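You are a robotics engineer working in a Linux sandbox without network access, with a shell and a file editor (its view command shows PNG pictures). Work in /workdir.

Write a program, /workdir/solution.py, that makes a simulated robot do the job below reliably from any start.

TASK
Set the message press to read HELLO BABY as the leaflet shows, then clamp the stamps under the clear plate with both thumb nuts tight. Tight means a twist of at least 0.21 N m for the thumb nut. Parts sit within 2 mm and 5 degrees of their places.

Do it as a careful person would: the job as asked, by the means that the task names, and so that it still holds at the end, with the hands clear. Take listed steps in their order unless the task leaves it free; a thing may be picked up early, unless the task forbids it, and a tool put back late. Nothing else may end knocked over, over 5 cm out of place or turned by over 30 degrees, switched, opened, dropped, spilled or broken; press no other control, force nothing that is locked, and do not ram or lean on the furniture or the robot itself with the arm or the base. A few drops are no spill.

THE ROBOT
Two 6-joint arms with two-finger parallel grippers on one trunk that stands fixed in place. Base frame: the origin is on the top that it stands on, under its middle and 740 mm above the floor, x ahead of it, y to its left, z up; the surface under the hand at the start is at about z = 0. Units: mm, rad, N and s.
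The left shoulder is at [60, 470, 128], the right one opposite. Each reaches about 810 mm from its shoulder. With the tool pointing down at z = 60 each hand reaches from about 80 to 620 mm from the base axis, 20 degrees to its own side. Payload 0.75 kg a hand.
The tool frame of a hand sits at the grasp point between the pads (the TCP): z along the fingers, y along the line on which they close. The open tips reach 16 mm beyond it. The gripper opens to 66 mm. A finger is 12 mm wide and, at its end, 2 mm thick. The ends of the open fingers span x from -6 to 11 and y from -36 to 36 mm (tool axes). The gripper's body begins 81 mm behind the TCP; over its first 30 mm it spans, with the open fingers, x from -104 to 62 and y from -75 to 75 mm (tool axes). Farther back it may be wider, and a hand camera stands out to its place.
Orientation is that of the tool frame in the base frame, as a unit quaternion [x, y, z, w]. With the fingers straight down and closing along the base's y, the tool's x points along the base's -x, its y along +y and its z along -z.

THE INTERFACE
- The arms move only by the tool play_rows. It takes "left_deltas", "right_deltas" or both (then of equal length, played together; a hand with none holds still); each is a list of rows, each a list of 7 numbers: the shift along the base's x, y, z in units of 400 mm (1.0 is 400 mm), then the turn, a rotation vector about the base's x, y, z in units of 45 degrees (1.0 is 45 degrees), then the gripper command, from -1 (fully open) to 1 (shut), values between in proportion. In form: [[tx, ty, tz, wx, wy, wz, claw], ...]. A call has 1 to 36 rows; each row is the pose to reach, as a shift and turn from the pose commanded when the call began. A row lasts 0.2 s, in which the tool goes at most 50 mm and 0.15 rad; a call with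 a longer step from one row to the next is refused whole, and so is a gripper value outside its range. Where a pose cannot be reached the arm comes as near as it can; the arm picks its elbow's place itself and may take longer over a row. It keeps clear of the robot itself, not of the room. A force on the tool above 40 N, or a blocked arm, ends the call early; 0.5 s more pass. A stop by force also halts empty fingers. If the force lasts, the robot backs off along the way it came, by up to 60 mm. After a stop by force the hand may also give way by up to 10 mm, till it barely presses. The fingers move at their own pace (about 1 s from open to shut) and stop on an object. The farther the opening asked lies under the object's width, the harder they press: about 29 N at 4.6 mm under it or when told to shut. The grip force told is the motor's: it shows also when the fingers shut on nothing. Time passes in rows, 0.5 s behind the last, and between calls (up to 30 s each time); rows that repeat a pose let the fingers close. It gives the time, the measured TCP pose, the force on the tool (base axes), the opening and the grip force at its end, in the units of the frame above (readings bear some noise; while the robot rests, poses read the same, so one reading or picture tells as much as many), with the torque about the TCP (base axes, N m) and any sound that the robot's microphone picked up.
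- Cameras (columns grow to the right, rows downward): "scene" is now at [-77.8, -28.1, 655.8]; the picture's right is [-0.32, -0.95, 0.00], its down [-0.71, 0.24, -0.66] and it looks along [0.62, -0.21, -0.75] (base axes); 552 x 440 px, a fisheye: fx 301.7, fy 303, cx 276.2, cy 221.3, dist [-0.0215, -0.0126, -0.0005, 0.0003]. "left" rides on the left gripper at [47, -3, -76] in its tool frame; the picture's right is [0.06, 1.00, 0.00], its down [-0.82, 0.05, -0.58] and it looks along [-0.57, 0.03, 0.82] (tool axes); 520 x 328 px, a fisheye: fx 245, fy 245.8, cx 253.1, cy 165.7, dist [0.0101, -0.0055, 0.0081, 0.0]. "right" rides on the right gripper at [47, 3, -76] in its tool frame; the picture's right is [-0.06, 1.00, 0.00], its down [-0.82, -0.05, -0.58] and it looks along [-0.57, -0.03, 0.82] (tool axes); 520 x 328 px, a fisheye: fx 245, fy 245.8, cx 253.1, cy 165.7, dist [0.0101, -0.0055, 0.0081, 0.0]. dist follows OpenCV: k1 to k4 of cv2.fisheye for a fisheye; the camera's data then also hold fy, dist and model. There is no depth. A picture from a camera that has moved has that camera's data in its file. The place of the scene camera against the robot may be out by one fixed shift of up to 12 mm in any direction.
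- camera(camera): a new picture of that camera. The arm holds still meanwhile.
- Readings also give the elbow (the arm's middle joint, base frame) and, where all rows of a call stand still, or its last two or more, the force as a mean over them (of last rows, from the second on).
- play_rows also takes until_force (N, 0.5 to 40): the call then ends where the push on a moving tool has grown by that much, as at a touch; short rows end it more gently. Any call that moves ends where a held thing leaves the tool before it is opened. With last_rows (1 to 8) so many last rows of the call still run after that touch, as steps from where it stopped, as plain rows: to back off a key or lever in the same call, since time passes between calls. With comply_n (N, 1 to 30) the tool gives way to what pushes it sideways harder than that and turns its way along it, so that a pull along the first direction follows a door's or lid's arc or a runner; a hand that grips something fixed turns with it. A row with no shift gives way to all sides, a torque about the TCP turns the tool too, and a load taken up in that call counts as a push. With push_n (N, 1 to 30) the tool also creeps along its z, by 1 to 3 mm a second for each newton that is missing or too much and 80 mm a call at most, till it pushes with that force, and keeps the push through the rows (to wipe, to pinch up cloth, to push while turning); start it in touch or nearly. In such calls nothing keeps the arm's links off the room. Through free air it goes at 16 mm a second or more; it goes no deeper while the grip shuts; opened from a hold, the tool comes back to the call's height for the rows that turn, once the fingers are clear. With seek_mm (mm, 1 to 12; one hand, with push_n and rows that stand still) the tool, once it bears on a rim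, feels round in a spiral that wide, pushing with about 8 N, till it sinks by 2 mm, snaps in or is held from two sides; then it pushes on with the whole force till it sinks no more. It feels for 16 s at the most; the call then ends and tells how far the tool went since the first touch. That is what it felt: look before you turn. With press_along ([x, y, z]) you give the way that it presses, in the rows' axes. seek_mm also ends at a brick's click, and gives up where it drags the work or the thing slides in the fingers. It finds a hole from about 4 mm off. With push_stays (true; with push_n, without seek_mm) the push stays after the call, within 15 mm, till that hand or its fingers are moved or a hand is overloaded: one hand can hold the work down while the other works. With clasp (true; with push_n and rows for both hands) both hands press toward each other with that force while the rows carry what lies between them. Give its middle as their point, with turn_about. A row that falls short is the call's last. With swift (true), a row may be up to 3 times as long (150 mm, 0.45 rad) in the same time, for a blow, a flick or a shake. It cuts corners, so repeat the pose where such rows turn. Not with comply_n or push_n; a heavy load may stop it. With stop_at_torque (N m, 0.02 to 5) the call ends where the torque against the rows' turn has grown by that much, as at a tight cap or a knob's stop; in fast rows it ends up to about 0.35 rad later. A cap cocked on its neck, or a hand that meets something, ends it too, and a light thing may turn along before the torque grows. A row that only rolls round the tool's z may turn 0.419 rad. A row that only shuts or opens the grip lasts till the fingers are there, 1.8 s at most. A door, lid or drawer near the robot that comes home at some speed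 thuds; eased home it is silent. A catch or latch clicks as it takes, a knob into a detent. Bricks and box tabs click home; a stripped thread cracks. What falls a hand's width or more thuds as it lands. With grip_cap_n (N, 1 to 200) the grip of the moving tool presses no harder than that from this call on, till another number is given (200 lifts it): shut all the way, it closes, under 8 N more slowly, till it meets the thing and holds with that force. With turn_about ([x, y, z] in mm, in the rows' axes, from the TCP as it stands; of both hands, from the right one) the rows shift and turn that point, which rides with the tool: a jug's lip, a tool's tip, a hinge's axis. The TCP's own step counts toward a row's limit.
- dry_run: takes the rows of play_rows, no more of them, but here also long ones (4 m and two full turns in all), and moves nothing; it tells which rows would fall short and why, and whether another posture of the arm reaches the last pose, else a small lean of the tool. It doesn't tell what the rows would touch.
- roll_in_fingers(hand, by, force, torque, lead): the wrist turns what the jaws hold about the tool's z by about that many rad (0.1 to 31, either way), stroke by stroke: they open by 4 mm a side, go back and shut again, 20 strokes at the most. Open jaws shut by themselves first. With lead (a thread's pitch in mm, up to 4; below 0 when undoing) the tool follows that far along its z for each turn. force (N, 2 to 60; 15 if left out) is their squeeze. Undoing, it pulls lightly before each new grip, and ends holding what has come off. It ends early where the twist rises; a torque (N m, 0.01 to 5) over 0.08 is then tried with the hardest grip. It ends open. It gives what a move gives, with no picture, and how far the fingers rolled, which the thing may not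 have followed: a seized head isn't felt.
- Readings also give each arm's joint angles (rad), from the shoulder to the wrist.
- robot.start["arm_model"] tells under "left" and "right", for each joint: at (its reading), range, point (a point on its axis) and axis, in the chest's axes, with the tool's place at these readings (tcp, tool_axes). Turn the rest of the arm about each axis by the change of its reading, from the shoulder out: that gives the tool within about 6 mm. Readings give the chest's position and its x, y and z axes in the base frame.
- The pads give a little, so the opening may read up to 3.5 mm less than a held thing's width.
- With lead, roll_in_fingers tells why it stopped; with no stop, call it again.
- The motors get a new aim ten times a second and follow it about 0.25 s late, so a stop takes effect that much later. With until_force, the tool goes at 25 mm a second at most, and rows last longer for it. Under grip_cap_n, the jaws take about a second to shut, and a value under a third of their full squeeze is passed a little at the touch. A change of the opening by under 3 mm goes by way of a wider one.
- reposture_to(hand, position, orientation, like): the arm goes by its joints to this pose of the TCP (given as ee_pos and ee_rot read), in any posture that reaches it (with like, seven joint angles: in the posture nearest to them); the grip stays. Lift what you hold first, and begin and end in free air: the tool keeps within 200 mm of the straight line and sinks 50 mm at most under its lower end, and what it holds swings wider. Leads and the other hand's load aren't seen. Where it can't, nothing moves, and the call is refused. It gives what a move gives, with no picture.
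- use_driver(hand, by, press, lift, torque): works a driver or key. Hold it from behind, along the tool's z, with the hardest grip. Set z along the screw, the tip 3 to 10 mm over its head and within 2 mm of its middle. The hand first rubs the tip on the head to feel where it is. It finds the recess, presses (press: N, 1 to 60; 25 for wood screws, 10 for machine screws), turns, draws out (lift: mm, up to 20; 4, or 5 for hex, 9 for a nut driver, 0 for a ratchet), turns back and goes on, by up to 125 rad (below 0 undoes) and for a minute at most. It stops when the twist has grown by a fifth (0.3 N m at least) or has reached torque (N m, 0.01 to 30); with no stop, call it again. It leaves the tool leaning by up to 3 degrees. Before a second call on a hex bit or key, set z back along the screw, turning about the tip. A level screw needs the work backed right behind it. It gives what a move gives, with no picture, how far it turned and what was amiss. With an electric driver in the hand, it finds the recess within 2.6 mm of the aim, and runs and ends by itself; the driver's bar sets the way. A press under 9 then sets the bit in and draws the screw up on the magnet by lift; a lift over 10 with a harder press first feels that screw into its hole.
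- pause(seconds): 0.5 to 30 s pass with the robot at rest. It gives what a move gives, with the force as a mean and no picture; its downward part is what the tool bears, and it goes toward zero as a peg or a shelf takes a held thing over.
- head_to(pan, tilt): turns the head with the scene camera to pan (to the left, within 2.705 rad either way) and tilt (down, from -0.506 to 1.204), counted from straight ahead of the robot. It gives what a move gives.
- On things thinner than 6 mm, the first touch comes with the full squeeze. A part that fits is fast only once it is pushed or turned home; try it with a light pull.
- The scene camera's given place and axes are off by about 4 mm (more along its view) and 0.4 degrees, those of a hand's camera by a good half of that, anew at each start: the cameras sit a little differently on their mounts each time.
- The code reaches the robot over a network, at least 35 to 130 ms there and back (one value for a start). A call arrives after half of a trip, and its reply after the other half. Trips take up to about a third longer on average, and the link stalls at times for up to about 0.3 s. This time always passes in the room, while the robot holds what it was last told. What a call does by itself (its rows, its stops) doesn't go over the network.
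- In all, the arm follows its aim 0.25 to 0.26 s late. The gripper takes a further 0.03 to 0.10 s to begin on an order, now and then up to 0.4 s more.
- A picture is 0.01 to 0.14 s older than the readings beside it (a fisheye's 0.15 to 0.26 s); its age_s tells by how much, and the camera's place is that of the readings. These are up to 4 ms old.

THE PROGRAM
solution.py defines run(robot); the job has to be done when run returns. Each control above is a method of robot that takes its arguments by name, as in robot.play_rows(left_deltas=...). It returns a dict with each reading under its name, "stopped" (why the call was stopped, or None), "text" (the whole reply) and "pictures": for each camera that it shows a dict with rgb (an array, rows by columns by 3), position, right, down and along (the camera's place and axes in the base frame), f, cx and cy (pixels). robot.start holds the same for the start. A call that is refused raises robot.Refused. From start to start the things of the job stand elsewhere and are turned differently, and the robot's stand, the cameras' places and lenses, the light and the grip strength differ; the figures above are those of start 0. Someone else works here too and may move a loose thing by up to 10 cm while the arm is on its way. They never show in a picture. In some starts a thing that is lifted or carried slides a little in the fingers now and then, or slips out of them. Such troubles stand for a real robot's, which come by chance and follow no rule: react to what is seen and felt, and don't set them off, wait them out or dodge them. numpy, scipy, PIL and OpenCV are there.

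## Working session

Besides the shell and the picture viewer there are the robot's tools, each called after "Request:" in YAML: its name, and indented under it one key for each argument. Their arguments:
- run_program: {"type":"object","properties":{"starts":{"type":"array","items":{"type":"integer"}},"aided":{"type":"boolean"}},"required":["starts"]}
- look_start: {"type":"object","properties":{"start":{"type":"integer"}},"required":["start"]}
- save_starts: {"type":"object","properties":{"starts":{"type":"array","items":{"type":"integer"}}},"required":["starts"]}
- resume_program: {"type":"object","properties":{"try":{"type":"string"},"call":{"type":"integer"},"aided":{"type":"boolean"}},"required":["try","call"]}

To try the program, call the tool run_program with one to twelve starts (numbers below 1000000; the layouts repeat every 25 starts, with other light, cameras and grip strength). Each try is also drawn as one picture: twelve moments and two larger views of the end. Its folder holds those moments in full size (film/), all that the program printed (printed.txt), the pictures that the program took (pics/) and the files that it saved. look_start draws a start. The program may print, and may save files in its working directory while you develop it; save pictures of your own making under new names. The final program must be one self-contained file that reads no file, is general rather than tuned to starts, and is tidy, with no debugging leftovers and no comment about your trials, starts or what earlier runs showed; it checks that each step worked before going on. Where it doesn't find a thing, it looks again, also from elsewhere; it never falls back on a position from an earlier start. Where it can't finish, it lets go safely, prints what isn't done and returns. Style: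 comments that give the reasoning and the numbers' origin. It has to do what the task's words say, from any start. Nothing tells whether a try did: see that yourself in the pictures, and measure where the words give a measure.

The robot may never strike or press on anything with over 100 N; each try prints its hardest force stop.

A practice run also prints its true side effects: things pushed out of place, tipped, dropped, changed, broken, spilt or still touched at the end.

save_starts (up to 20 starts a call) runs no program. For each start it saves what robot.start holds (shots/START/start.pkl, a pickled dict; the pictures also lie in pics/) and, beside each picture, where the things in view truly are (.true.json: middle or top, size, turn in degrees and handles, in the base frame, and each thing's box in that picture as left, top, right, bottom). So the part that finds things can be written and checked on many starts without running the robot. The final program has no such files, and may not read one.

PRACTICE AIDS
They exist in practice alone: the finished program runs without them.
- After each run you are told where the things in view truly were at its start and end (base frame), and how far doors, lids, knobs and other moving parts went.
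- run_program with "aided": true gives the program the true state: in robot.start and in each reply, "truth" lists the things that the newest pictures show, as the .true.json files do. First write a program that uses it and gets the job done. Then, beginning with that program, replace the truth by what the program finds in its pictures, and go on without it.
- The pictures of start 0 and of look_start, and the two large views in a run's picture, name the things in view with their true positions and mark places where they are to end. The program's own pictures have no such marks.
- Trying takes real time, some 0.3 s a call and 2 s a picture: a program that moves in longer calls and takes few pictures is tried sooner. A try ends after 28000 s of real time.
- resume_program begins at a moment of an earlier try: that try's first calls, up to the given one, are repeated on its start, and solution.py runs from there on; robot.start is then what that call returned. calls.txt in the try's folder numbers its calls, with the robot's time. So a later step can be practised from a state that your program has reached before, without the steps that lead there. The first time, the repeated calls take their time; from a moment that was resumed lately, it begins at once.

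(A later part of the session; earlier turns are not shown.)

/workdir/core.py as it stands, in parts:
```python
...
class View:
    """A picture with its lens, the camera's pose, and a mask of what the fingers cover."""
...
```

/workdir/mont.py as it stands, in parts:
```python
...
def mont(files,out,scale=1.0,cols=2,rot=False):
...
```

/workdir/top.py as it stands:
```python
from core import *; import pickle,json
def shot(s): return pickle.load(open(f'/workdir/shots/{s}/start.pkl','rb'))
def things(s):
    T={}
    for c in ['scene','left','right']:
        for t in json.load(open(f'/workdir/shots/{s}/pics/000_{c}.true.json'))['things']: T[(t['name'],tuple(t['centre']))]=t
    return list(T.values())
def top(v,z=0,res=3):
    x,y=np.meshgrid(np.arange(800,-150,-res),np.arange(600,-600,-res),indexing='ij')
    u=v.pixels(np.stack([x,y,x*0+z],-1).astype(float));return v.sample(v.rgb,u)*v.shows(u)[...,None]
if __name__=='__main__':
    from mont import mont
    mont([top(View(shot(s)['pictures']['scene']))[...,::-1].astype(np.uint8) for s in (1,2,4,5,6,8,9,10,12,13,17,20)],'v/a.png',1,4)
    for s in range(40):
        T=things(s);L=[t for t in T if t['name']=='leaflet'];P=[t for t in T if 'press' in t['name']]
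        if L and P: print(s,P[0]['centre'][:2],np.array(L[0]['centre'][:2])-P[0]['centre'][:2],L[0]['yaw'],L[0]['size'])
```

Request:
run_program:
  starts: [3,28,53,78,7]
  aided: true

```text
start 3: the program ran to its end; ended at 200 s after 139 calls; force stops 0; side effects: none; picture: runs/010_start3/film.png
truly, at the start (base frame, mm): letter b stamp middle [334.0, 189.0, 11.0], turned 134.0 degrees; letter o stamp middle [86.0, 134.0, 11.0], turned 86.0 degrees; letter y stamp middle [244.0, 166.0, 11.0], turned -4.0 degrees; letter l stamp middle [365.0, 52.0, 11.0], turned -81.0 degrees; letter a stamp middle [61.0, 302.0, 11.0], turned -178.0 degrees; letter e stamp middle [420.0, 71.0, 11.0], turned 131.0 degrees; letter l stamp middle [224.0, -371.0, 11.0], turned -122.0 degrees; letter h stamp middle [424.0, -121.0, 11.0], turned -29.0 degrees; letter b stamp middle [420.0, -216.0, 11.0], turned 134.0 degrees; clamp plate middle [451.0, 362.0, 18.0], turned 121.0 degrees; thumb nut middle [80.0, -174.0, 8.0], turned 144.0 degrees; thumb nut middle [311.0, -299.0, 8.0], turned 5.0 degrees; letter f stamp middle [208.0, 207.0, 15.0], turned -90.0 degrees; press frame middle [245.0, 20.0, 28.0], turned -90.0 degrees; letter r stamp middle [262.0, -167.0, 15.0], turned -90.0 degrees; letter v stamp middle [208.0, -215.0, 15.0], turned -90.0 degrees
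truly, at the end (base frame, mm): letter b stamp middle [222.0, 59.0, 22.0], turned -90.0 degrees; letter o stamp middle [86.0, 134.0, 11.0], turned 86.0 degrees; letter y stamp middle [244.0, 166.0, 11.0], turned -4.0 degrees; letter l stamp middle [365.0, 52.0, 11.0], turned -81.0 degrees; letter a stamp middle [61.0, 302.0, 11.0], turned -178.0 degrees; letter e stamp middle [420.0, 71.0, 11.0], turned 131.0 degrees; letter l stamp middle [224.0, -371.0, 11.0], turned -122.0 degrees; letter h stamp middle [424.0, -121.0, 11.0], turned -29.0 degrees; letter b stamp middle [420.0, -216.0, 11.0], turned 134.0 degrees; clamp plate middle [451.0, 362.0, 18.0], turned 121.0 degrees; thumb nut middle [80.0, -174.0, 8.0], turned 144.0 degrees; thumb nut middle [311.0, -299.0, 8.0], turned 5.0 degrees; press frame middle [244.0, 21.0, 28.0], turned -90.0 degrees; letter f stamp middle [208.0, 207.0, 15.0], turned -90.0 degrees; letter r stamp middle [262.0, -167.0, 15.0], turned -90.0 degrees; letter v stamp middle [208.0, -215.0, 15.0], turned -90.0 degrees
41] [ 4.29 10.49  9.07  3.    3.06  3.97]
1 0.83 448 [ 0.22  0.23 -0.49 -1.85 -6.06 -1.01] [ -2.1   -5.88   2.07  16.32 -11.59 -21.39   3.54  -3.18 -14.98  -1.88] [245.19  18.89] [ 4.29 11.13  9.09  2.96  3.13  3.92]
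2 0.84 390 [ 0.36  0.29  0.57 -0.42 -0.58 -0.66] [ -1.42  -4.3    1.12  17.09 -11.22 -19.88   2.79  -3.32 -15.03  -1.12] [244.88  18.66] [ 4.29 11.15  9.11  2.97  3.13  3.92]
3 0.9 370 [ 0.5   0.21  0.66  1.05 -3.11  1.24] [ -0.88  -3.12   0.67  17.09 -11.27 -19.69   2.65  -3.79 -15.26  -1.8 ] [244.78  18.54] [ 4.37 11.15  9.11  3.01  3.13  3.97]
4 0.85 347 [-0.09  0.1   0.09 -1.12  2.09 -1.37] [ -1.11  -2.47  -0.14  16.92 -10.8  -20.03   2.48  -3.83 -15.26  -1.89] [244.95  18.54] [ 4.44 11.15  9.11  3.12  3.13  3.81]
stamp 0.8991400442593968 [334.9  187.06  -0.17]
trial 0 [0.73 0.74] 0.83
   corner [1.72 2.21 2.29]
   corner [-0.89 -0.91  0.95]
   end 0.77 [-0.45 -2.37  5.09  4.16 -7.05 -2.24] [  0.19  -0.77 -12.48] [-4.0, 7.9, 6.0]
trial 1 [ 0.04 -0.51] 0.83
   end 0.8 [-1.53 -1.53  5.36 -1.25 -9.25 -4.56] [  0.04  -0.72 -18.23] [-5.0, 7.4, 6.2]
trial 2 [-1.07 -0.28] 0.81
   end 0.81 [-2.85 -0.85  5.13  1.75 -0.81  0.  ] [  0.15  -0.84 -16.5 ] [-4.4, 7.8, 7.0]
trial 3 [-0.22 -1.09] 0.82
   corner [1.55 2.33 1.84]
   corner [-0.69 -0.89  1.03]
   end 0.76 [-1.89 -0.59  4.69  1.16  8.97 -4.8 ] [  0.35  -1.13 -13.72] [-3.6, 10.2, 6.6]
trial 4 [-1.08  1.2 ] 0.83
   end 0.77 [-2.78 -0.37  4.96 -4.25  4.21  1.1 ] [  0.09  -0.82 -18.48] [-3.2, 7.3, 4.6]
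trial 5 [ 0.37 -0.64] 0.82
   end 0.76 [-0.59 -3.54  5.19 -8.06 -4.61 -0.31] [  0.08  -0.61 -15.54] [-4.2, 8.1, 4.7]
trial 6 [-0.16  1.14] 0.83
   corner [1.77 0.92 2.16]
   corner [-1.3  -3.49  0.72]
   end 0.79 [ -0.99  -0.67   6.18 -13.62 -27.85  -1.54] [ -0.48   0.05 -25.55] [-4.8, 8.7, 6.6]
trial 7 [0.95 0.83] 0.83
   end 0.79 [-1.86 -0.79  5.1  -7.1  -4.74 -8.72] [  0.25  -0.99 -17.99] [-4.0, 8.4, 5.4]
trial 8 [-0.26 -0.02] 0.82
   end 0.81 [-2.23 -0.9   5.16 -6.36  5.45 -3.89] [  0.24  -0.89 -15.19] [-3.7, 8.9, 7.4]
trial 9 [ 0.42 -1.05] 0.81
   corner [2.11 2.23 2.75]
   corner [-0.66 -0.67  0.86]
   end 0.77 [  0.04  -0.06   0.34   8.1  -12.93  -1.35] [  0.05  -0.43 -12.76] [-4.6, 7.7, 0.2]
trial 10 [ 0.13 -0.55] 0.81
   end 0.78 [ 0.26  0.17  0.18  1.64 -2.27 -6.36] [ 0.22 -0.58 -8.54] [-2.7, 7.0, 0.3]
trial 11 [ 0.91 -1.05] 0.81
   end 0.77 [  0.27  -0.37   0.12   0.57 -20.44  -6.49] [ -0.18  -0.21 -17.26] [-4.2, 7.9, 0.2]
released 0.8218177688871435 [-0.19  0.95  0.28 59.81  8.08  7.07]

start 28: the program ran to its end; ended at 183 s after 138 calls; force stops 0; side effects: none; picture: runs/010_start28/film.png
truly, at the start (base frame, mm): letter b stamp middle [334.0, 188.0, 11.0], turned 134.0 degrees; letter o stamp middle [86.0, 134.0, 11.0], turned 86.0 degrees; letter y stamp middle [244.0, 166.0, 11.0], turned -4.0 degrees; letter l stamp middle [365.0, 52.0, 11.0], turned -81.0 degrees; letter a stamp middle [61.0, 302.0, 11.0], turned -178.0 degrees; letter e stamp middle [420.0, 71.0, 11.0], turned 131.0 degrees; letter l stamp middle [224.0, -371.0, 11.0], turned -122.0 degrees; letter h stamp middle [423.0, -121.0, 11.0], turned -29.0 degrees; letter b stamp middle [420.0, -216.0, 11.0], turned 134.0 degrees; clamp plate middle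 [451.0, 362.0, 18.0], turned 121.0 degrees; thumb nut middle [80.0, -174.0, 8.0], turned 144.0 degrees; thumb nut middle [311.0, -299.0, 8.0], turned 5.0 degrees; press frame middle [245.0, 20.0, 28.0], turned -90.0 degrees; letter r stamp middle [262.0, -167.0, 15.0], turned -90.0 degrees; letter v stamp middle [208.0, -215.0, 15.0], turned -90.0 degrees; letter f stamp middle [208.0, 207.0, 15.0], turned -90.0 degrees
truly, at the end (base frame, mm): letter b stamp middle [334.0, 188.0, 11.0], turned 134.0 degrees; letter o stamp middle [86.0, 134.0, 11.0], turned 86.0 degrees; letter y stamp middle [244.0, 166.0, 11.0], turned -4.0 degrees; letter l stamp middle [365.0, 52.0, 11.0], turned -81.0 degrees; letter a stamp middle [61.0, 302.0, 11.0], turned -178.0 degrees; letter e stamp middle [420.0, 71.0, 11.0], turned 131.0 degrees; letter l stamp middle [224.0, -371.0, 11.0], turned -122.0 degrees; letter h stamp middle [267.0, 19.0, 22.0], turned -90.0 degrees; letter b stamp middle [420.0, -216.0, 11.0], turned 134.0 degrees; clamp plate middle [451.0, 362.0, 18.0], turned 121.0 degrees; thumb nut middle [80.0, -174.0, 8.0], turned 144.0 degrees; thumb nut middle [311.0, -299.0, 8.0], turned 5.0 degrees; press frame middle [245.0, 19.0, 28.0], turned -90.0 degrees; letter r stamp middle [262.0, -167.0, 15.0], turned -90.0 degrees; letter f stamp middle [208.0, 207.0, 15.0], turned -90.0 degrees; letter v stamp middle [208.0, -215.0, 15.0], turned -90.0 degrees
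.    -3.28] [245.88  21.8 ] [4.18 9.31 7.98 2.95 3.07 3.92]
1 0.79 444 [  1.09  -0.2    0.26  -0.56 -12.5    3.08] [-24.38  -6.12   0.59  59.88   6.13  13.01   3.76  -3.21 -15.    -0.04] [246.21  22.39] [4.18 8.52 7.36 2.85 3.07 3.98]
2 0.82 381 [ 0.31  0.72 -0.35 -3.17 -2.03  0.12] [-24.95  -9.65   5.91  60.46   3.5   12.02   4.23  -3.32 -15.01   0.85] [246.18  22.17] [4.18 8.55 7.38 2.85 3.07 3.98]
3 0.87 365 [ 0.57 -0.48  0.32  1.64 -2.41 -2.82] [-23.93  -7.87   3.72  60.07   5.19  12.19   3.94  -3.5  -15.05   0.26] [245.94  22.19] [4.34 8.55 7.39 2.83 3.07 4.01]
4 0.84 342 [ 0.24 -0.75 -0.7  -4.03 -8.18 -1.36] [-22.29  -5.68  -1.89  60.99   6.89  15.39   5.11  -3.33 -14.75  -0.6 ] [245.38  23.33] [4.46 8.55 7.39 2.81 3.07 4.17]
stamp 0.9254909492505554 [ 423.04 -119.04   -1.46]
trial 0 [-0.57 -0.48] 0.8
   corner [1.4  1.81 3.  ]
   corner [ 0.09 -4.06  2.47]
   end 0.75 [  0.95   1.11  -0.97  10.97 -25.94  -3.15] [ 0.69  0.39 -4.56] [-4.9, -11.7, -0.5]
trial 1 [ 0.75 -0.98] 0.79
   end 0.75 [-0.2   0.77  0.77 15.43  0.63  7.68] [ 0.88  0.09 -1.93] [-4.3, -10.6, 0.0]
trial 2 [0.24 0.55] 0.78
   end 0.76 [  0.67   0.73  -0.35   2.03 -10.73  -4.59] [ 0.64  0.27 -7.15] [-5.4, -12.0, -0.5]
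trial 3 [-0.75 -1.07] 0.81
   corner [0.3  1.44 3.24]
   corner [-1.94 -8.12  0.93]
   end 0.32 [ -0.29  -0.44  -3.31   5.29 -10.85   5.61] [  0.38   0.52 -11.94] [-5.1, -10.5, 5.5]
trial 4 [-0.54  0.38] 0.8
   end 0.74 [-0.27  0.16  0.31  3.04 14.51  5.19] [  0.28   0.55 -15.  ] [-4.9, -9.6, 1.2]
trial 5 [ 0.15 -0.84] 0.8
   end 0.75 [ 0.1   0.06 -0.02 -5.91 13.69 12.39] [  0.1    0.67 -18.88] [-5.2, -12.5, 0.2]
trial 6 [-0.16  0.41] 0.81
   corner [2.26 2.15 2.16]
   corner [-1.31 -1.41  0.7 ]
   end 0.74 [-0.25  0.61 -0.45  4.25 16.1   8.36] [ 0.57  0.16 -8.28] [-6.1, -11.9, -1.0]
trial 7 [-0.19  0.32] 0.8
   end 0.71 [-2.18  0.32  5.15 14.03 -7.95  8.07] [ 0.53  0.24 -6.62] [-5.2, -12.0, 3.2]
trial 8 [1.12 0.44] 0.79
   end 0.75 [-0.2   0.3   3.29 11.54 -3.49  5.36] [ 0.34  0.45 -9.99] [-4.6, -8.5, 1.0]
trial 9 [-0.26 -0.75] 0.8
   corner [0.99 2.38 1.49]
   corner [-1.54 -2.15  0.59]
   end 0.75 [ 0.16  0.37  1.15 11.7   2.07  7.01] [  0.27   0.42 -12.56] [-4.6, -11.7, -0.9]
trial 10 [-0.37  0.03] 0.82
   end 0.74 [-0.15  0.59  3.83 18.86  1.6   1.62] [ 0.57  0.26 -2.03] [-4.9, -9.5, 0.4]
trial 11 [0.94 0.66] 0.8
   end 0.75 [-0.15  0.5   1.06 15.61 -2.29  2.71] [ 0.48  0.23 -5.07] [-5.1, -10.4, 0.4]
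released 0.7651886162787196 [-0.28  0.54 -0.06 31.41 33.58  0.03]

start 53: the program ran to its end; ended at 248 s after 155 calls; force stops 0; side effects: none; picture: runs/010_start53/film.png
truly, at the start (base frame, mm): letter b stamp middle [334.0, 188.0, 11.0], turned 134.0 degrees; letter o stamp middle [86.0, 134.0, 11.0], turned 86.0 degrees; letter y stamp middle [244.0, 166.0, 11.0], turned -4.0 degrees; letter l stamp middle [365.0, 52.0, 11.0], turned -81.0 degrees; letter a stamp middle [61.0, 302.0, 11.0], turned -178.0 degrees; letter e stamp middle [420.0, 71.0, 11.0], turned 131.0 degrees; letter l stamp middle [224.0, -371.0, 11.0], turned -122.0 degrees; letter h stamp middle [423.0, -121.0, 11.0], turned -29.0 degrees; letter b stamp middle [420.0, -216.0, 11.0], turned 134.0 degrees; clamp plate middle [451.0, 362.0, 18.0], turned 121.0 degrees; thumb nut middle [80.0, -174.0, 8.0], turned 144.0 degrees; thumb nut middle [311.0, -299.0, 8.0], turned 5.0 degrees; letter r stamp middle [262.0, -167.0, 15.0], turned -90.0 degrees; press frame middle [245.0, 20.0, 28.0], turned -90.0 degrees; leaflet middle [574.0, -76.0, 133.0], turned -91.0 degrees; letter v stamp middle [208.0, -215.0, 15.0], turned -90.0 degrees
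truly, at the end (base frame, mm): letter b stamp middle [334.0, 188.0, 11.0], turned 134.0 degrees; letter o stamp middle [86.0, 134.0, 11.0], turned 86.0 degrees; letter y stamp middle [244.0, 166.0, 11.0], turned -4.0 degrees; letter l stamp middle [414.0, 38.0, 11.0], turned -14.0 degrees; letter a stamp middle [61.0, 302.0, 11.0], turned -178.0 degrees; letter e stamp middle [422.0, 72.0, 11.0], turned 132.0 degrees; letter l stamp middle [224.0, -371.0, 11.0], turned -122.0 degrees; letter h stamp middle [423.0, -121.0, 11.0], turned -29.0 degrees; letter b stamp middle [420.0, -216.0, 11.0], turned 134.0 degrees; clamp plate middle [357.0, 7.0, 18.0], turned 91.0 degrees; thumb nut middle [242.0, -64.0, 54.0], turned 125.0 degrees; thumb nut middle [311.0, -299.0, 8.0], turned 5.0 degrees; letter r stamp middle [262.0, -167.0, 15.0], turned -90.0 degrees; press frame middle [274.0, 14.0, 40.0], turned -110.0 degrees; letter v stamp middle [208.0, -215.0, 15.0], turned -90.0 degrees; letter f stamp middle [208.0, 207.0, 15.0], turned -90.0 degrees
4.04 -61.24  63.1 ] F [-2.5, -5.6, -0.5] M [-0.07, -0.07, 0.14] w 27.1 5.9 []
   nut 0.84 [ 0.21  0.43 42.47] 3 in hand [ 1.65  0.02 20.8 ]
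turned 3 t 174.9 roll 2.892 p [244.47 -60.29  64.25] F [-2.9, -7.2, 0.5] M [0.06, 0.01, 0.16] w 28.2 5.6 []
   nut 0.89 [ 0.3   0.92 41.81] 32 in hand [ 0.48 -0.08 22.05]
turned 4 t 187.1 roll 2.896 p [244.45 -59.22  63.67] F [-1.3, -2.6, 0.6] M [0.02, 0.07, 0.1] w 25.7 6.7 []
   nut 0.88 [ 0.12  0.61 40.85] 12 in hand [ 0.11 -0.89 22.64]
turned 5 t 199.3 roll 2.894 p [244.74 -59.49  62.77] F [-1.1, -4.8, 0.8] M [0.04, 0.05, 0.09] w 26.2 5.1 []
   nut 0.88 [ 0.02  0.45 40.24] 12 in hand [ 0.05  0.57 23.15]
turned 6 t 211.5 roll 2.894 p [243.69 -58.72  61.11] F [-1.6, -4.3, 0.0] M [0.12, 0.08, 0.26] w 26.2 5.8 []
   nut 0.82 [ 0.13  0.44 39.78] 16 in hand [-0.4  -0.34 22.61]
turned 7 t 222.1 roll -0.01 p [251.01 -81.78  62.57] F [-2.2, -4.3, 0.3] M [-0.06, 0.06, -0.06] w 0.0 0.0 ['stopped in row 10 (right hand): the held thing left the tool; the commanded pose is now the measured one']
tight t 228.8 roll -2.95 p [259.46 -80.4   64.68] F [2.1, 5.0, 3.5] M [-0.12, 0.01, 0.12] w 0.0 22.6 []
tight t 229.9 roll -2.925 p [259.25 -80.81  64.12] F [3.0, 5.0, 2.2] M [-0.09, 0.08, 0.11] w 0.0 23.2 []
tight t 231.1 roll -2.911 p [259.19 -80.93  64.45] F [4.3, 5.0, 3.9] M [-0.06, 0.09, 0.07] w 0.0 22.2 []
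tight t 232.3 roll -2.882 p [259.05 -81.98  64.39] F [2.0, 1.2, 1.8] M [-0.06, 0.11, 0.06] w 0.0 22.6 []
tight t 233.5 roll -2.864 p [259.36 -82.13  64.39] F [2.5, 1.1, 0.0] M [0.07, 0.08, 0.08] w 0.0 22.7 []
tight t 234.6 roll -2.85 p [259.36 -82.13  64.39] F [1.1, -1.3, 2.5] M [0.07, 0.03, 0.1] w 0.0 22.7 []
tight t 235.8 roll -2.82 p [258.92 -81.46  64.42] F [0.6, -1.0, 0.5] M [0.04, -0.1, 0.1] w 0.0 22.8 []
tight t 237.0 roll -2.803 p [259.05 -81.97  64.4 ] F [1.6, -0.7, 1.6] M [-0.06, 0.06, 0.1] w 0.0 22.3 []
tight t 238.2 roll -2.786 p [259.05 -81.97  64.4 ] F [1.4, 1.1, 2.5] M [-0.03, 0.05, 0.1] w 0.0 22.7 []
tight t 239.4 roll -2.754 p [259.52 -81.82  63.9 ] F [2.2, 3.5, 1.7] M [-0.06, 0.09, 0.06] w 0.0 22.9 []
tight t 240.6 roll -2.737 p [259.52 -81.82  63.9 ] F [2.7, 1.4, 1.9] M [-0.02, 0.05, 0.08] w 0.0 22.7 []
tight t 241.7 roll -2.719 p [259.37 -82.12  63.61] F [1.2, 1.1, 1.9] M [-0.01, 0.05, 0.07] w 0.0 22.4 []
tight t 242.9 roll -2.698 p [259.1  -82.65  63.58] F [1.6, 1.3, 2.2] M [-0.08, 0.07, 0.08] w 0.0 22.7 []
tight t 244.1 roll -2.674 p [259.42 -82.81  63.58] F [1.4, 0.4, 0.8] M [0.06, 0.02, 0.11] w 0.0 22.5 []

start 78: the program ran to its end; ended at 256 s after 153 calls; force stops 1, the hardest at 41 N; side effects: none; picture: runs/010_start78/film.png
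truly, at the start (base frame, mm): letter b stamp middle [334.0, 188.0, 11.0], turned 134.0 degrees; letter o stamp middle [86.0, 134.0, 11.0], turned 86.0 degrees; letter y stamp middle [244.0, 166.0, 11.0], turned -4.0 degrees; letter l stamp middle [365.0, 52.0, 11.0], turned -81.0 degrees; letter a stamp middle [61.0, 302.0, 11.0], turned -178.0 degrees; letter e stamp middle [420.0, 71.0, 11.0], turned 131.0 degrees; letter l stamp middle [224.0, -371.0, 11.0], turned -122.0 degrees; letter h stamp middle [423.0, -121.0, 11.0], turned -29.0 degrees; letter b stamp middle [420.0, -216.0, 11.0], turned 134.0 degrees; clamp plate middle [451.0, 362.0, 18.0], turned 121.0 degrees; thumb nut middle [80.0, -174.0, 8.0], turned 144.0 degrees; thumb nut middle [311.0, -299.0, 8.0], turned 5.0 degrees; letter r stamp middle [262.0, -167.0, 15.0], turned -90.0 degrees; press frame middle [245.0, 20.0, 28.0], turned -90.0 degrees; letter f stamp middle [208.0, 207.0, 15.0], turned -90.0 degrees; leaflet middle [574.0, -76.0, 133.0], turned -91.0 degrees
truly, at the end (base frame, mm): letter b stamp middle [334.0, 188.0, 11.0], turned 134.0 degrees; letter o stamp middle [86.0, 134.0, 11.0], turned 86.0 degrees; letter y stamp middle [244.0, 166.0, 11.0], turned -4.0 degrees; letter l stamp middle [365.0, 52.0, 11.0], turned -81.0 degrees; letter a stamp middle [61.0, 302.0, 11.0], turned -178.0 degrees; letter e stamp middle [420.0, 71.0, 11.0], turned 131.0 degrees; letter l stamp middle [224.0, -371.0, 11.0], turned -122.0 degrees; letter b stamp middle [420.0, -216.0, 11.0], turned 134.0 degrees; clamp plate middle [247.0, 18.0, 59.0], turned 89.0 degrees; thumb nut middle [246.0, -63.0, 47.0], turned -129.0 degrees; thumb nut middle [311.0, -299.0, 8.0], turned 5.0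 degrees; press frame middle [246.0, 21.0, 28.0], turned -90.0 degrees; letter r stamp middle [262.0, -167.0, 15.0], turned -90.0 degrees; letter v stamp middle [208.0, -215.0, 15.0], turned -90.0 degrees; letter f stamp middle [208.0, 207.0, 15.0], turned -90.0 degrees; leaflet middle [574.0, -76.0, 133.0], turned -91.0 degrees
F [-1.4, -3.3, 0.1] M [0.13, 0.02, 0.14] w 27.4 13.1 []
   nut 0.88 [ 0.36  0.49 42.28] 27 in hand [-1.15  0.1  22.59]
turned 4 t 219.4 roll 2.896 p [245.03 -60.34  63.1 ] F [-2.6, -5.0, -0.3] M [0.16, -0.02, 0.17] w 26.0 11.6 []
   nut 0.89 [ 0.34  0.44 41.57] 12 in hand [ 1.8  -0.06 22.53]
turned 5 t 231.0 roll 2.812 p [242.18 -45.5   67.71] F [1.2, 3.0, -2.8] M [0.16, -0.06, -0.1] w 0.0 18.7 ['stopped in row 17 (right hand): the held thing left the tool; the commanded pose is now the measured one']
tight t 237.6 roll -0.049 p [215.32 -61.94  69.48] F [1.5, 2.1, 0.6] M [-0.09, -0.01, 0.1] w 0.2 18.8 ['stops so far: 1, the hardest at 41 N']
tight t 238.7 roll -0.026 p [214.91 -62.42  69.56] F [-0.3, 2.6, 0.1] M [-0.04, -0.04, 0.15] w 0.2 18.6 ['stops so far: 1, the hardest at 41 N']
tight t 239.9 roll -0.007 p [215.32 -61.94  69.48] F [1.2, 3.6, 0.1] M [-0.07, 0.1, 0.08] w 0.2 18.6 ['stops so far: 1, the hardest at 41 N']
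tight t 241.1 roll 0.003 p [215.08 -60.98  69.41] F [1.9, 5.7, 1.2] M [-0.09, 0.0, 0.1] w 0.2 18.5 ['stops so far: 1, the hardest at 41 N']
tight t 242.2 roll 0.031 p [214.42 -61.57  69.52] F [1.3, 2.6, -0.3] M [-0.04, 0.09, 0.07] w 0.2 18.9 ['stops so far: 1, the hardest at 41 N']
tight t 243.4 roll 0.04 p [215.03 -62.01  68.98] F [0.7, 1.9, 1.1] M [-0.1, -0.02, 0.13] w 0.2 18.7 ['stops so far: 1, the hardest at 41 N']
tight t 244.5 roll 0.07 p [215.19 -61.64  68.93] F [1.1, 2.6, -0.2] M [0.0, 0.06, 0.09] w 0.2 18.9 ['stops so far: 1, the hardest at 41 N']
tight t 245.7 roll 0.079 p [215.98 -61.26  68.91] F [1.2, 5.0, 0.8] M [-0.08, -0.02, 0.12] w 0.2 18.9 ['stops so far: 1, the hardest at 41 N']
tight t 246.8 roll 0.099 p [214.9  -62.31  69.11] F [-0.6, -1.0, -0.5] M [0.06, -0.09, 0.15] w 0.2 18.6 ['stops so far: 1, the hardest at 41 N']
tight t 248.0 roll 0.124 p [215.8  -61.18  68.92] F [0.7, 3.7, 0.9] M [-0.08, 0.06, 0.11] w 0.2 19.1 ['stops so far: 1, the hardest at 41 N']
tight t 249.2 roll 0.134 p [216.01 -60.97  68.79] F [1.4, 3.1, 0.1] M [0.07, -0.1, 0.12] w 0.2 19.2 ['stops so far: 1, the hardest at 41 N']
tight t 250.3 roll 0.161 p [215.22 -61.9   66.89] F [2.2, 5.5, -0.5] M [-0.03, -0.08, 0.0] w 0.2 19.0 ['stops so far: 1, the hardest at 41 N']
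tight t 251.5 roll 0.171 p [214.94 -62.19  66.97] F [-0.3, 1.8, -2.1] M [0.07, -0.1, 0.13] w 0.2 19.3 ['stops so far: 1, the hardest at 41 N']
tight t 252.7 roll 0.199 p [215.14 -62.71  66.99] F [1.8, 3.7, -1.0] M [0.11, 0.04, 0.06] w 0.2 18.8 ['stops so far: 1, the hardest at 41 N']

start 7: the program crashed; ended at 60 s after 30 calls; force stops 0; side effects: none; picture: runs/010_start7/film.png
truly, at the start (base frame, mm): letter b stamp middle [386.0, 44.0, 11.0], turned -100.0 degrees; letter o stamp middle [175.0, 37.0, 11.0], turned 100.0 degrees; letter y stamp middle [80.0, 86.0, 11.0], turned -115.0 degrees; letter l stamp middle [287.0, 237.0, 11.0], turned 80.0 degrees; letter a stamp middle [438.0, -89.0, 11.0], turned 67.0 degrees; letter e stamp middle [408.0, -223.0, 11.0], turned 75.0 degrees; letter l stamp middle [415.0, -367.0, 11.0], turned 131.0 degrees; letter h stamp middle [495.0, -348.0, 11.0], turned 120.0 degrees; letter b stamp middle [224.0, -485.0, 11.0], turned -123.0 degrees; clamp plate middle [438.0, 194.0, 18.0], turned -87.0 degrees; thumb nut middle [418.0, -19.0, 8.0], turned -123.0 degrees; thumb nut middle [171.0, -319.0, 8.0], turned -95.0 degrees; press frame middle [295.0, -130.0, 28.0], turned -90.0 degrees; letter f stamp middle [258.0, 57.0, 15.0], turned -90.0 degrees; letter r stamp middle [312.0, -317.0, 15.0], turned -90.0 degrees; letter v stamp middle [258.0, -365.0, 15.0], turned -90.0 degrees
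truly, at the end (base frame, mm): letter b stamp middle [386.0, 44.0, 11.0], turned -100.0 degrees; letter o stamp middle [175.0, 37.0, 11.0], turned 100.0 degrees; letter y stamp middle [80.0, 86.0, 11.0], turned -115.0 degrees; letter l stamp middle [287.0, 237.0, 11.0], turned 80.0 degrees; letter a stamp middle [438.0, -89.0, 11.0], turned 67.0 degrees; letter e stamp middle [408.0, -223.0, 11.0], turned 75.0 degrees; letter l stamp middle [415.0, -367.0, 11.0], turned 131.0 degrees; letter h stamp middle [495.0, -348.0, 11.0], turned 120.0 degrees; letter b stamp middle [224.0, -485.0, 11.0], turned -123.0 degrees; clamp plate middle [438.0, 194.0, 18.0], turned -87.0 degrees; thumb nut middle [418.0, -19.0, 8.0], turned -123.0 degrees; thumb nut middle [171.0, -319.0, 8.0], turned -95.0 degrees; press frame middle [295.0, -130.0, 28.0], turned -90.0 degrees; letter f stamp middle [258.0, 57.0, 15.0], turned -90.0 degrees; letter v stamp middle [258.0, -365.0, 15.0], turned -90.0 degrees; letter r stamp middle [312.0, -317.0, 15.0], turned -90.0 degrees
(-60, -20, 25) ["right hand would fall short: row 10, 11, 12, 13, 14, 15, 16, 17, 18, 19 (row 10: the arm would meet the robot's body; short by 5.0 mm and 0.0 rad; no clear posture reaches the last pose from here)"]
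90 (250, -470, 25) (100, -470, 25) ["right hand would fall short: row 4, 5, 6, 7, 8, 9, 10, 11, 12, 13, 14, 15, 16, 17, 18, 19 (row 4: the arm would meet the robot's body; short by 8.0 mm and 0.0 rad; no clear posture reaches the last pose from here)"]
180 (200, -12, 25) (20, -12, 25) ["right hand would fall short: row 10, 11, 12, 13, 14, 15, 16, 17, 18, 19 (row 10: the arm would meet the robot's body; short by 8.0 mm and 0.0 rad; no clear posture reaches the last pose from here)"]
180 (0, -200, 25) (0, -20, 25) ["right hand would fall short: row 11, 12, 13, 14, 15, 16, 17, 18, 19 (row 11: the arm would meet the robot's body; short by 4.0 mm and 0.0 rad; no clear posture reaches the last pose from here)"]
180 (-60, -200, 25) (-60, -20, 25) ["right hand would fall short: row 15, 16, 17, 18, 19 (row 15: the arm would meet the robot's body; short by 13.0 mm and 0.0 rad; no clear posture reaches the last pose from here; it does with the tool turned by [0.192, -0.192, 0.0] rad about the base axes)"]
no 180 (250, -470, 25)
Traceback (most recent call last):
  File "solution.py", line 106, in run
    if S==7: return mast(arm,R)
                    ~~~~^^^^^^^
  File "solution.py", line 95, in mast
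    swing(arm,raised(T,100));d=np.array(b)-a
    ~~~~~^^^^^^^^^^^^^^^^^^^
  File "/workdir/exp2.py", line 5, in swing
    def swing(arm,T,**k): arm.follow([arm.q+(arm.joints_for(T)-arm.q)*s for s in np.linspace(0,1,20)],**k)
                          ~~~~~~~~~~^^^^^^^^^^^^^^^^^^^^^^^^^^^^^^^^^^^^^^^^^^^^^^^^^^^^^^^^^^^^^^^^^^^^^^
  File "/workdir/core.py", line 562, in follow
    self.play([np.array([np.interp(mark, length, joint) for joint in np.transpose(path)]) for mark in marks[::-1]],
    ~~~~~~~~~^^^^^^^^^^^^^^^^^^^^^^^^^^^^^^^^^^^^^^^^^^^^^^^^^^^^^^^^^^^^^^^^^^^^^^^^^^^^^^^^^^^^^^^^^^^^^^^^^^^^^^
  File "/workdir/core.py", line 584, in play
    raise Trouble(f"the {self.name} arm was stopped: {self.reply['stopped'] or 'out of reach'}")
core.Trouble: the right arm was stopped: out of reach
```

```bash
cd /workdir; export OMP_NUM_THREADS=1; grep -v "^[0-4] 0\.\|^tight\|^mount" runs/010_start53/printed.txt | cut -c1-150 | sed -n '3,45p'; echo; grep -v "^[0-4] 0\.\|^tight\|^mount" runs/010_start78/printed.txt | cut -c1-150 | sed -n '3,48p'; sed 's/right hand would fall short: row [0-9, ]*//; s/; no clear posture reaches the last pose from here//' runs/010_start7/printed.txt | cut -c1-170 | head -14
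```

```text
35 0.4311213820345955 [-0.25  0.13 -0.25  6.44 27.55 22.08] 0.8595557320135097 [-0.73 -1.48 32.91  4.87 33.78 16.33]
20 0.546617233199914 [  1.54   0.02   0.54  -0.97 -50.4  -18.43] 0.8740474294234877 [  1.4    0.26  21.46   0.54 -51.89 -15.87]
18 0.5367049465612466 [-0.07  1.11 -0.05 43.14 -0.66 -3.77] 0.873136325832738 [-0.37 -0.08 17.23 40.39 -4.35 -4.95]
plate 12 5.4 [250.01  15.74  84.54] F [-2.9, 9.0, 1.7] M [-0.39, 0.08, -0.15] w 27.0 29.2 t 78.3 None []
plate 5 9.7 [250.01  15.74  77.54] F [0.3, 1.6, 11.2] M [-0.21, 0.24, -0.12] w 27.2 28.8 t 79.6 None []
plate -1 15.2 [250.01  15.74  71.54] F [1.7, -2.4, 18.3] M [0.23, 0.26, -0.13] w 27.2 28.7 t 80.9 None []
thing 0.9005496467982063 [  2.02  -1.88   0.56   1.36   1.27 -10.06]
nut [  78.86 -171.13   21.91] F [-1.05, 1.8, 3.59] M [-0.03, -0.02, 0.05] w 27.6 29.1 t 100.1 None []
   hover [ 1.1   2.68 64.01] [-10.77  18.2 ] in hand [ 0.29 -0.22 20.53] [1.0, 0.5, 3.0]
   down [0.02 0.9 ] [-0.19  0.89 47.34] [-10.65  22.29] in hand [ 0.28 -0.19 20.62] [1.8, 1.3, 3.1]
   hover [-0.07 -0.76 64.02] [-11.08  26.36] in hand [ 0.32 -0.23 20.54] [1.7, 0.9, 2.5]
   down [-0.71  0.9 ] [-0.23  0.95 46.87] [-9.48 27.01] in hand [ 0.22 -0.17 20.71] [1.2, 1.6, 3.0]
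   hover [-0.27  0.51 65.15] [-14.09  31.44] in hand [ 0.43 -0.25 20.56] [0.2, 1.1, 2.9]
   down [-0.38 -0.15] [-0.06  0.56 45.75] [-10.89  28.96] in hand [ 0.34 -0.2  20.66] [1.6, 1.8, 2.4]
   hover [ 0.96  0.29 64.85] [-14.03  35.81] in hand [ 0.37 -0.26 20.66] [1.1, 1.0, 2.0]
   down [ 0.66 -0.18] [ 0.03  0.51 45.56] [-16.72  30.  ] in hand [ 0.28 -0.27 20.71] [2.2, 2.1, 4.1]
   hover [-0.33 -1.36 63.5 ] [-18.56  39.07] in hand [ 0.33 -0.25 20.73] [1.0, 1.9, 3.0]
   down [ 0. -0.] [ 0.06  0.93 45.96] [-11.47  42.52] in hand [ 0.26 -0.2  20.87] [0.7, 1.7, 2.0]
   seat [-0.01  1.03 45.18] [-14.83  28.5 ] in hand [ 0.19 -0.23 20.74] [0.1, -0.6, 9.0]
turned 0 t 138.1 roll 2.897 p [243.94 -59.5   65.23] F [-1.7, -2.6, 5.1] M [0.12, -0.11, 0.14] w 27.6 29.0 []
   nut 0.87 [-0.04  0.11 44.41] 35 in hand [ 2.99 -0.41 16.02]
turned 1 t 150.5 roll 2.894 p [244.59 -61.29  61.76] F [-0.5, -2.3, 0.2] M [0.07, -0.09, 0.15] w 26.7 7.1 []
   nut 0.88 [ 0.16  0.61 43.56] 16 in hand [ 2.74 -1.01 17.86]
turned 2 t 162.7 roll 2.889 p [244.04 -61.24  63.1 ] F [-2.5, -5.6, -0.5] M [-0.07, -0.07, 0.14] w 27.1 5.9 []
   nut 0.84 [ 0.21  0.43 42.47] 3 in hand [ 1.65  0.02 20.8 ]
turned 3 t 174.9 roll 2.892 p [244.47 -60.29  64.25] F [-2.9, -7.2, 0.5] M [0.06, 0.01, 0.16] w 28.2 5.6 []
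   nut 0.89 [ 0.3   0.92 41.81] 32 in hand [ 0.48 -0.08 22.05]
turned 4 t 187.1 roll 2.896 p [244.45 -59.22  63.67] F [-1.3, -2.6, 0.6] M [0.02, 0.07, 0.1] w 25.7 6.7 []
   nut 0.88 [ 0.12  0.61 40.85] 12 in hand [ 0.11 -0.89 22.64]
turned 5 t 199.3 roll 2.894 p [244.74 -59.49  62.77] F [-1.1, -4.8, 0.8] M [0.04, 0.05, 0.09] w 26.2 5.1 []
   nut 0.88 [ 0.02  0.45 40.24] 12 in hand [ 0.05  0.57 23.15]
turned 6 t 211.5 roll 2.894 p [243.69 -58.72  61.11] F [-1.6, -4.3, 0.0] M [0.12, 0.08, 0.26] w 26.2 5.8 []
   nut 0.82 [ 0.13  0.44 39.78] 16 in hand [-0.4  -0.34 22.61]
turned 7 t 222.1 roll -0.01 p [251.01 -81.78  62.57] F [-2.2, -4.3, 0.3] M [-0.06, 0.06, -0.06] w 0.0 0.0 ['stopped in row 10 (right hand): the held t

35 0.46494764848844944 [-0.01 -0.26 -0.4  -8.36 16.24 16.06] 0.8512175042041722 [-2.24  1.78 35.35 -7.88 18.21 16.86]
20 0.4967124227689523 [  1.45  -0.02   1.1    0.29 -43.8  -18.68] 0.8715806205370628 [  2.19  -0.01  21.05   2.93 -46.91 -18.51]
18 0.4488608098981909 [-0.57  0.02  0.17  3.71 24.18  6.11] 0.8633117994806823 [-2.02 -1.92 16.65 -2.58 25.03  1.65]
plate 12 3.2 [248.59  17.31  84.29] F [-4.1, 9.6, 1.5] M [0.28, -0.09, 0.0] w 26.8 24.4 t 77.8 None []
plate 5 8.5 [248.59  17.31  77.29] F [0.5, -3.1, 14.2] M [0.43, 0.17, 0.05] w 26.8 23.6 t 79.1 None []
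plate -1 14.0 [248.59  17.31  71.29] F [1.1, -1.3, 17.2] M [0.39, 0.25, 0.11] w 26.9 24.1 t 80.3 None []
thing 0.8953817728844052 [ 0.92 -1.14  0.17 -2.55  1.32 -4.38]
nut [  79.41 -172.84   21.58] F [-0.54, 2.33, 2.59] M [-0.08, 0.04, 0.07] w 27.3 23.6 t 99.2 None []
   hover [-0.21 -0.36 63.48] [0.44 6.03] in hand [-0.48 -0.07 20.03] [1.2, 2.0, 3.5]
   down [0.02 0.9 ] [ 1.79 -0.19 49.75] [-0.33 18.97] in hand [-0.48 -0.01 20.06] [-0.3, -3.7, 8.7]
   spiral [ 1.89  0.32 49.84] [ 1.74 22.21] in hand [-0.29  0.06 19.93] [-0.1, -1.9, 7.6]
   hover [ 2.32  0.86 65.54] [-3.02 24.09] in hand [-0.27 -0.05 19.86] [0.3, 1.3, 3.0]
   down [-0.71  0.9 ] [-0.47  0.95 49.83] [ 3.88 26.2 ] in hand [-0.25  0.08 19.88] [1.5, 1.9, 10.5]
   spiral [-1.18  0.43 49.84] [-3.49 33.18] in hand [-0.11  0.05 19.82] [-0.4, -3.3, 5.0]
   hover [ 0.6   0.45 64.09] [-11.4   33.84] in hand [-0.07 -0.06 19.77] [0.3, 1.2, 3.1]
   down [-0.38 -0.15] [ 0.23  0.15 49.15] [ 4.33 36.55] in hand [-0.04  0.04 19.79] [1.2, 3.8, 10.4]
   spiral [ 0.04 -1.15 45.9 ] [ 8.39 12.41] in hand [-0.35  0.05 19.64] [-3.2, -4.5, 3.2]
   hover [-0.66  0.98 64.52] [-5.81 20.08] in hand [-0.26 -0.08 19.58] [1.2, 1.1, 2.6]
   down [ 0.66 -0.18] [ 1.25  0.69 49.92] [ 3.17 19.46] in hand [-0.27  0.06 19.63] [-0.4, 2.5, 11.8]
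   spiral [ 1.5  -5.48 49.49] [-7.61 38.33] in hand [-0.21  0.04 19.56] [-3.0, -4.0, 9.2]
   hover [-0.34  0.05 64.95] [-4.53 23.87] in hand [-0.17 -0.05 19.54] [0.9, 2.4, 3.2]
   down [ 0. -0.] [ 0.45 -0.81 48.25] [ 0.09 26.36] in hand [-0.15  0.02 19.53] [0.2, 1.2, 2.5]
   spiral [ 0.34 -1.01 45.89] [ 4.63 15.14] in hand [-0.24  0.05 19.4 ] [-1.2, -3.5, 4.8]
   seat [ 0.35 -0.98 45.8 ] [ 2.94 17.38] in hand [-0.24  0.04 19.44] [-1.7, -3.0, 8.4]
turned 0 t 172.0 roll 2.901 p [245.32 -60.59  64.14] F [-3.3, -7.4, 6.2] M [0.13, -0.02, 0.13] w 27.3 23.7 []
   nut 0.9 [ 0.26  0.34 45.04] 34 in hand [ 2.51 -2.19 13.4 ]
turned 1 t 183.9 roll 2.896 p [244.93 -62.49  60.33] F [-0.2, -0.8, -0.3] M [0.0, 0.22, 0.1] w 26.0 12.8 []
   nut 0.84 [ 0.19  0.34 43.98] 13 in hand [ 2.42 -1.2  17.1 ]
turned 2 t 195.7 roll 2.899 p [245.01 -62.13  62.56] F [-0.6, -1.7, -0.4] M [0.04, 0.01, 0.13] w 27.4 12.7 []
   nut 0.85 [ 0.37  0.48 43.08] 0 in hand [ 1.39 -0.47 20.75]
turned 3 t 207.6 roll 2.897 p [245.52 -61.    63.77] F [-1.4, -3.3, 0.1] M [0.13, 0.02, 0.14] w 27.4 13.1 []
   nut 0.88 [ 0.36  0.49 42.28] 27 in hand [-1.15  0.1  22.59]
turned 4 t 219.4 roll 2.896 p [245.03 -60.34  63.1 ] F [-2.6, -5.0, -0.3] M [0.16, -0.02, 0.17] w 26.0 11.6 []
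   nut 0.89 [ 0.34  0.44 41.57] 12 in hand [ 1.8  -0.06 22.53]
turned 5 t 231.0 roll 2.812 p [242.18 -45.5   67.71] F [1.2, 3.0, -2.8] M [0.16, -0.06, -0.1] w 0.0 18.7 ['stopped in row 17 (right hand): the held th
0 (200, -12, 25) (20, -12, 25) ["(row 14: the arm would meet the robot's body; short by 4.0 mm and 0.0 rad)"]
0 (0, -200, 25) (0, -20, 25) ["(row 12: the arm would meet the robot's body; short by 13.0 mm and 0.0 rad)"]
0 (-60, -200, 25) (-60, -20, 25) ["(row 15: the arm would meet the robot's body; short by 12.0 mm and 0.0 rad; it does with the tool turned by [0.262, 0.0, 0.0] rad about
0 (250, -470, 25) (100, -470, 25) ["(row 8: the arm would meet the robot's body; short by 7.0 mm and 0.0 rad)"]
90 (200, -12, 25) (20, -12, 25) ["(row 12: the arm would meet the robot's body; short by 13.0 mm and 0.0 rad)"]
90 (0, -200, 25) (0, -20, 25) ["(row 9: the arm would meet the robot's body; short by 12.0 mm and 0.0 rad)"]
90 (-60, -200, 25) (-60, -20, 25) ["(row 10: the arm would meet the robot's body; short by 5.0 mm and 0.0 rad)"]
90 (250, -470, 25) (100, -470, 25) ["(row 4: the arm would meet the robot's body; short by 8.0 mm and 0.0 rad)"]
180 (200, -12, 25) (20, -12, 25) ["(row 10: the arm would meet the robot's body; short by 8.0 mm and 0.0 rad)"]
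180 (0, -200, 25) (0, -20, 25) ["(row 11: the arm would meet the robot's body; short by 4.0 mm and 0.0 rad)"]
180 (-60, -200, 25) (-60, -20, 25) ["(row 15: the arm would meet the robot's body; short by 13.0 mm and 0.0 rad; it does with the tool turned by [0.192, -0.192, 0.0] rad 
no 180 (250, -470, 25)
Traceback (most recent call last):
```

View /workdir/runs/010_start53/film.png

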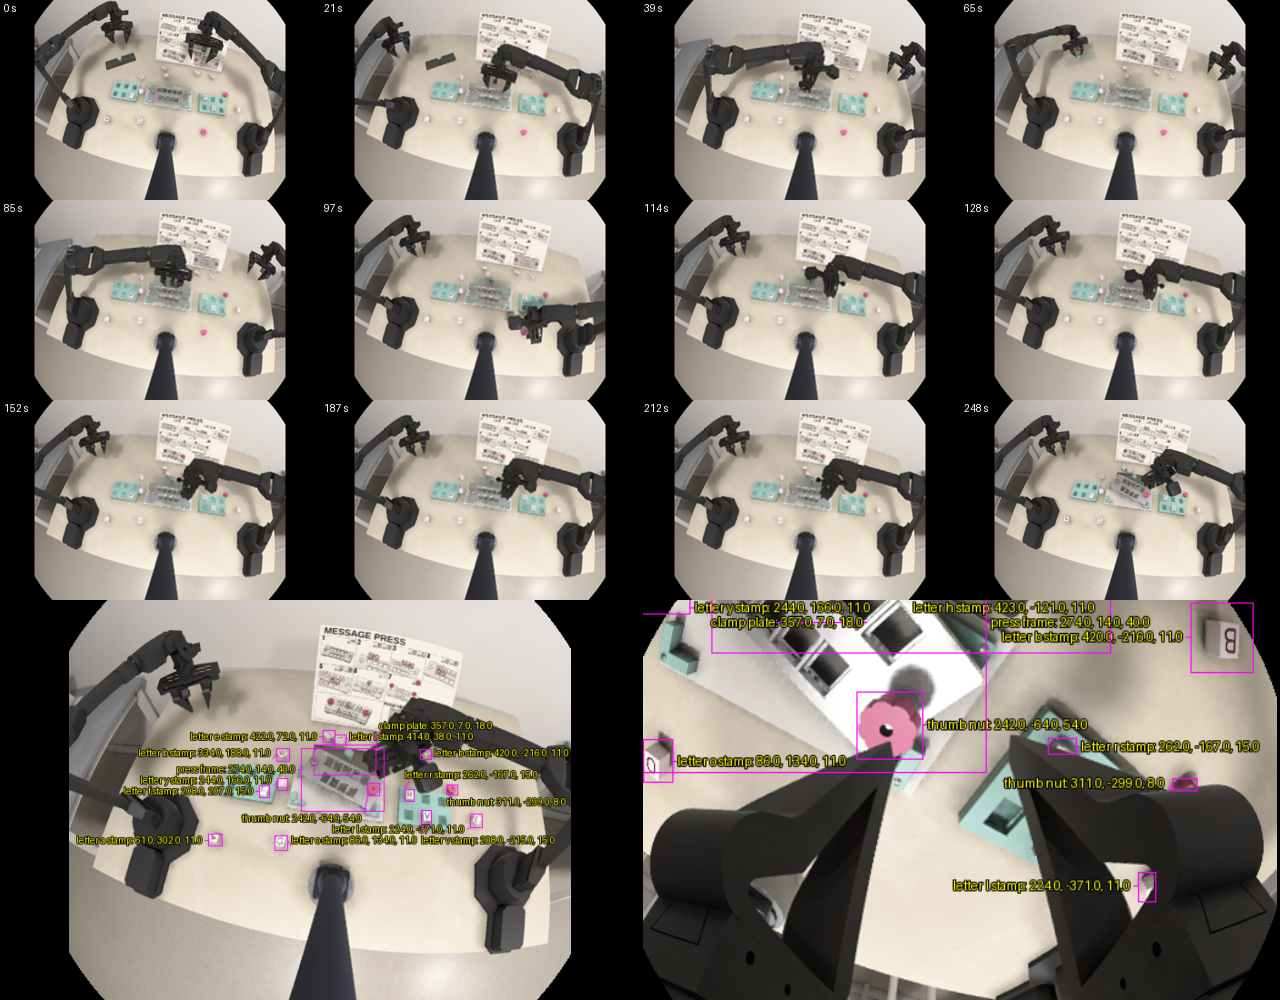

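```bash
cd /workdir; export OMP_NUM_THREADS=1
cat > sv.py <<'E'
from top import *; from mont import mont
ims=[]
for s in (2,6,9,17,20,31):
    v=View(shot(s)['pictures']['scene']);rgb=top(v,12,2)[100:,50:-50];l=np.log(cv2.GaussianBlur(rgb,(0,0),1.2)+8)
    ok=rgb.mean(2)>60
    m=l[...,0]+l[...,2]-2*l[...,1];b=l[...,2]-l[...,0];m-=np.median(m[ok]);b-=np.median(b[ok])
    g=lambda x,k:np.dstack([np.clip(60+x*k,0,255)*ok]*3).astype(np.uint8)
    if s in(6,17,20): ims+=[rgb[...,::-1].astype(np.uint8),g(m,1200),g(b,800)]
mont(ims,'v/a.png',1,3)
E
python sv.py
```

```text
(no output)
```

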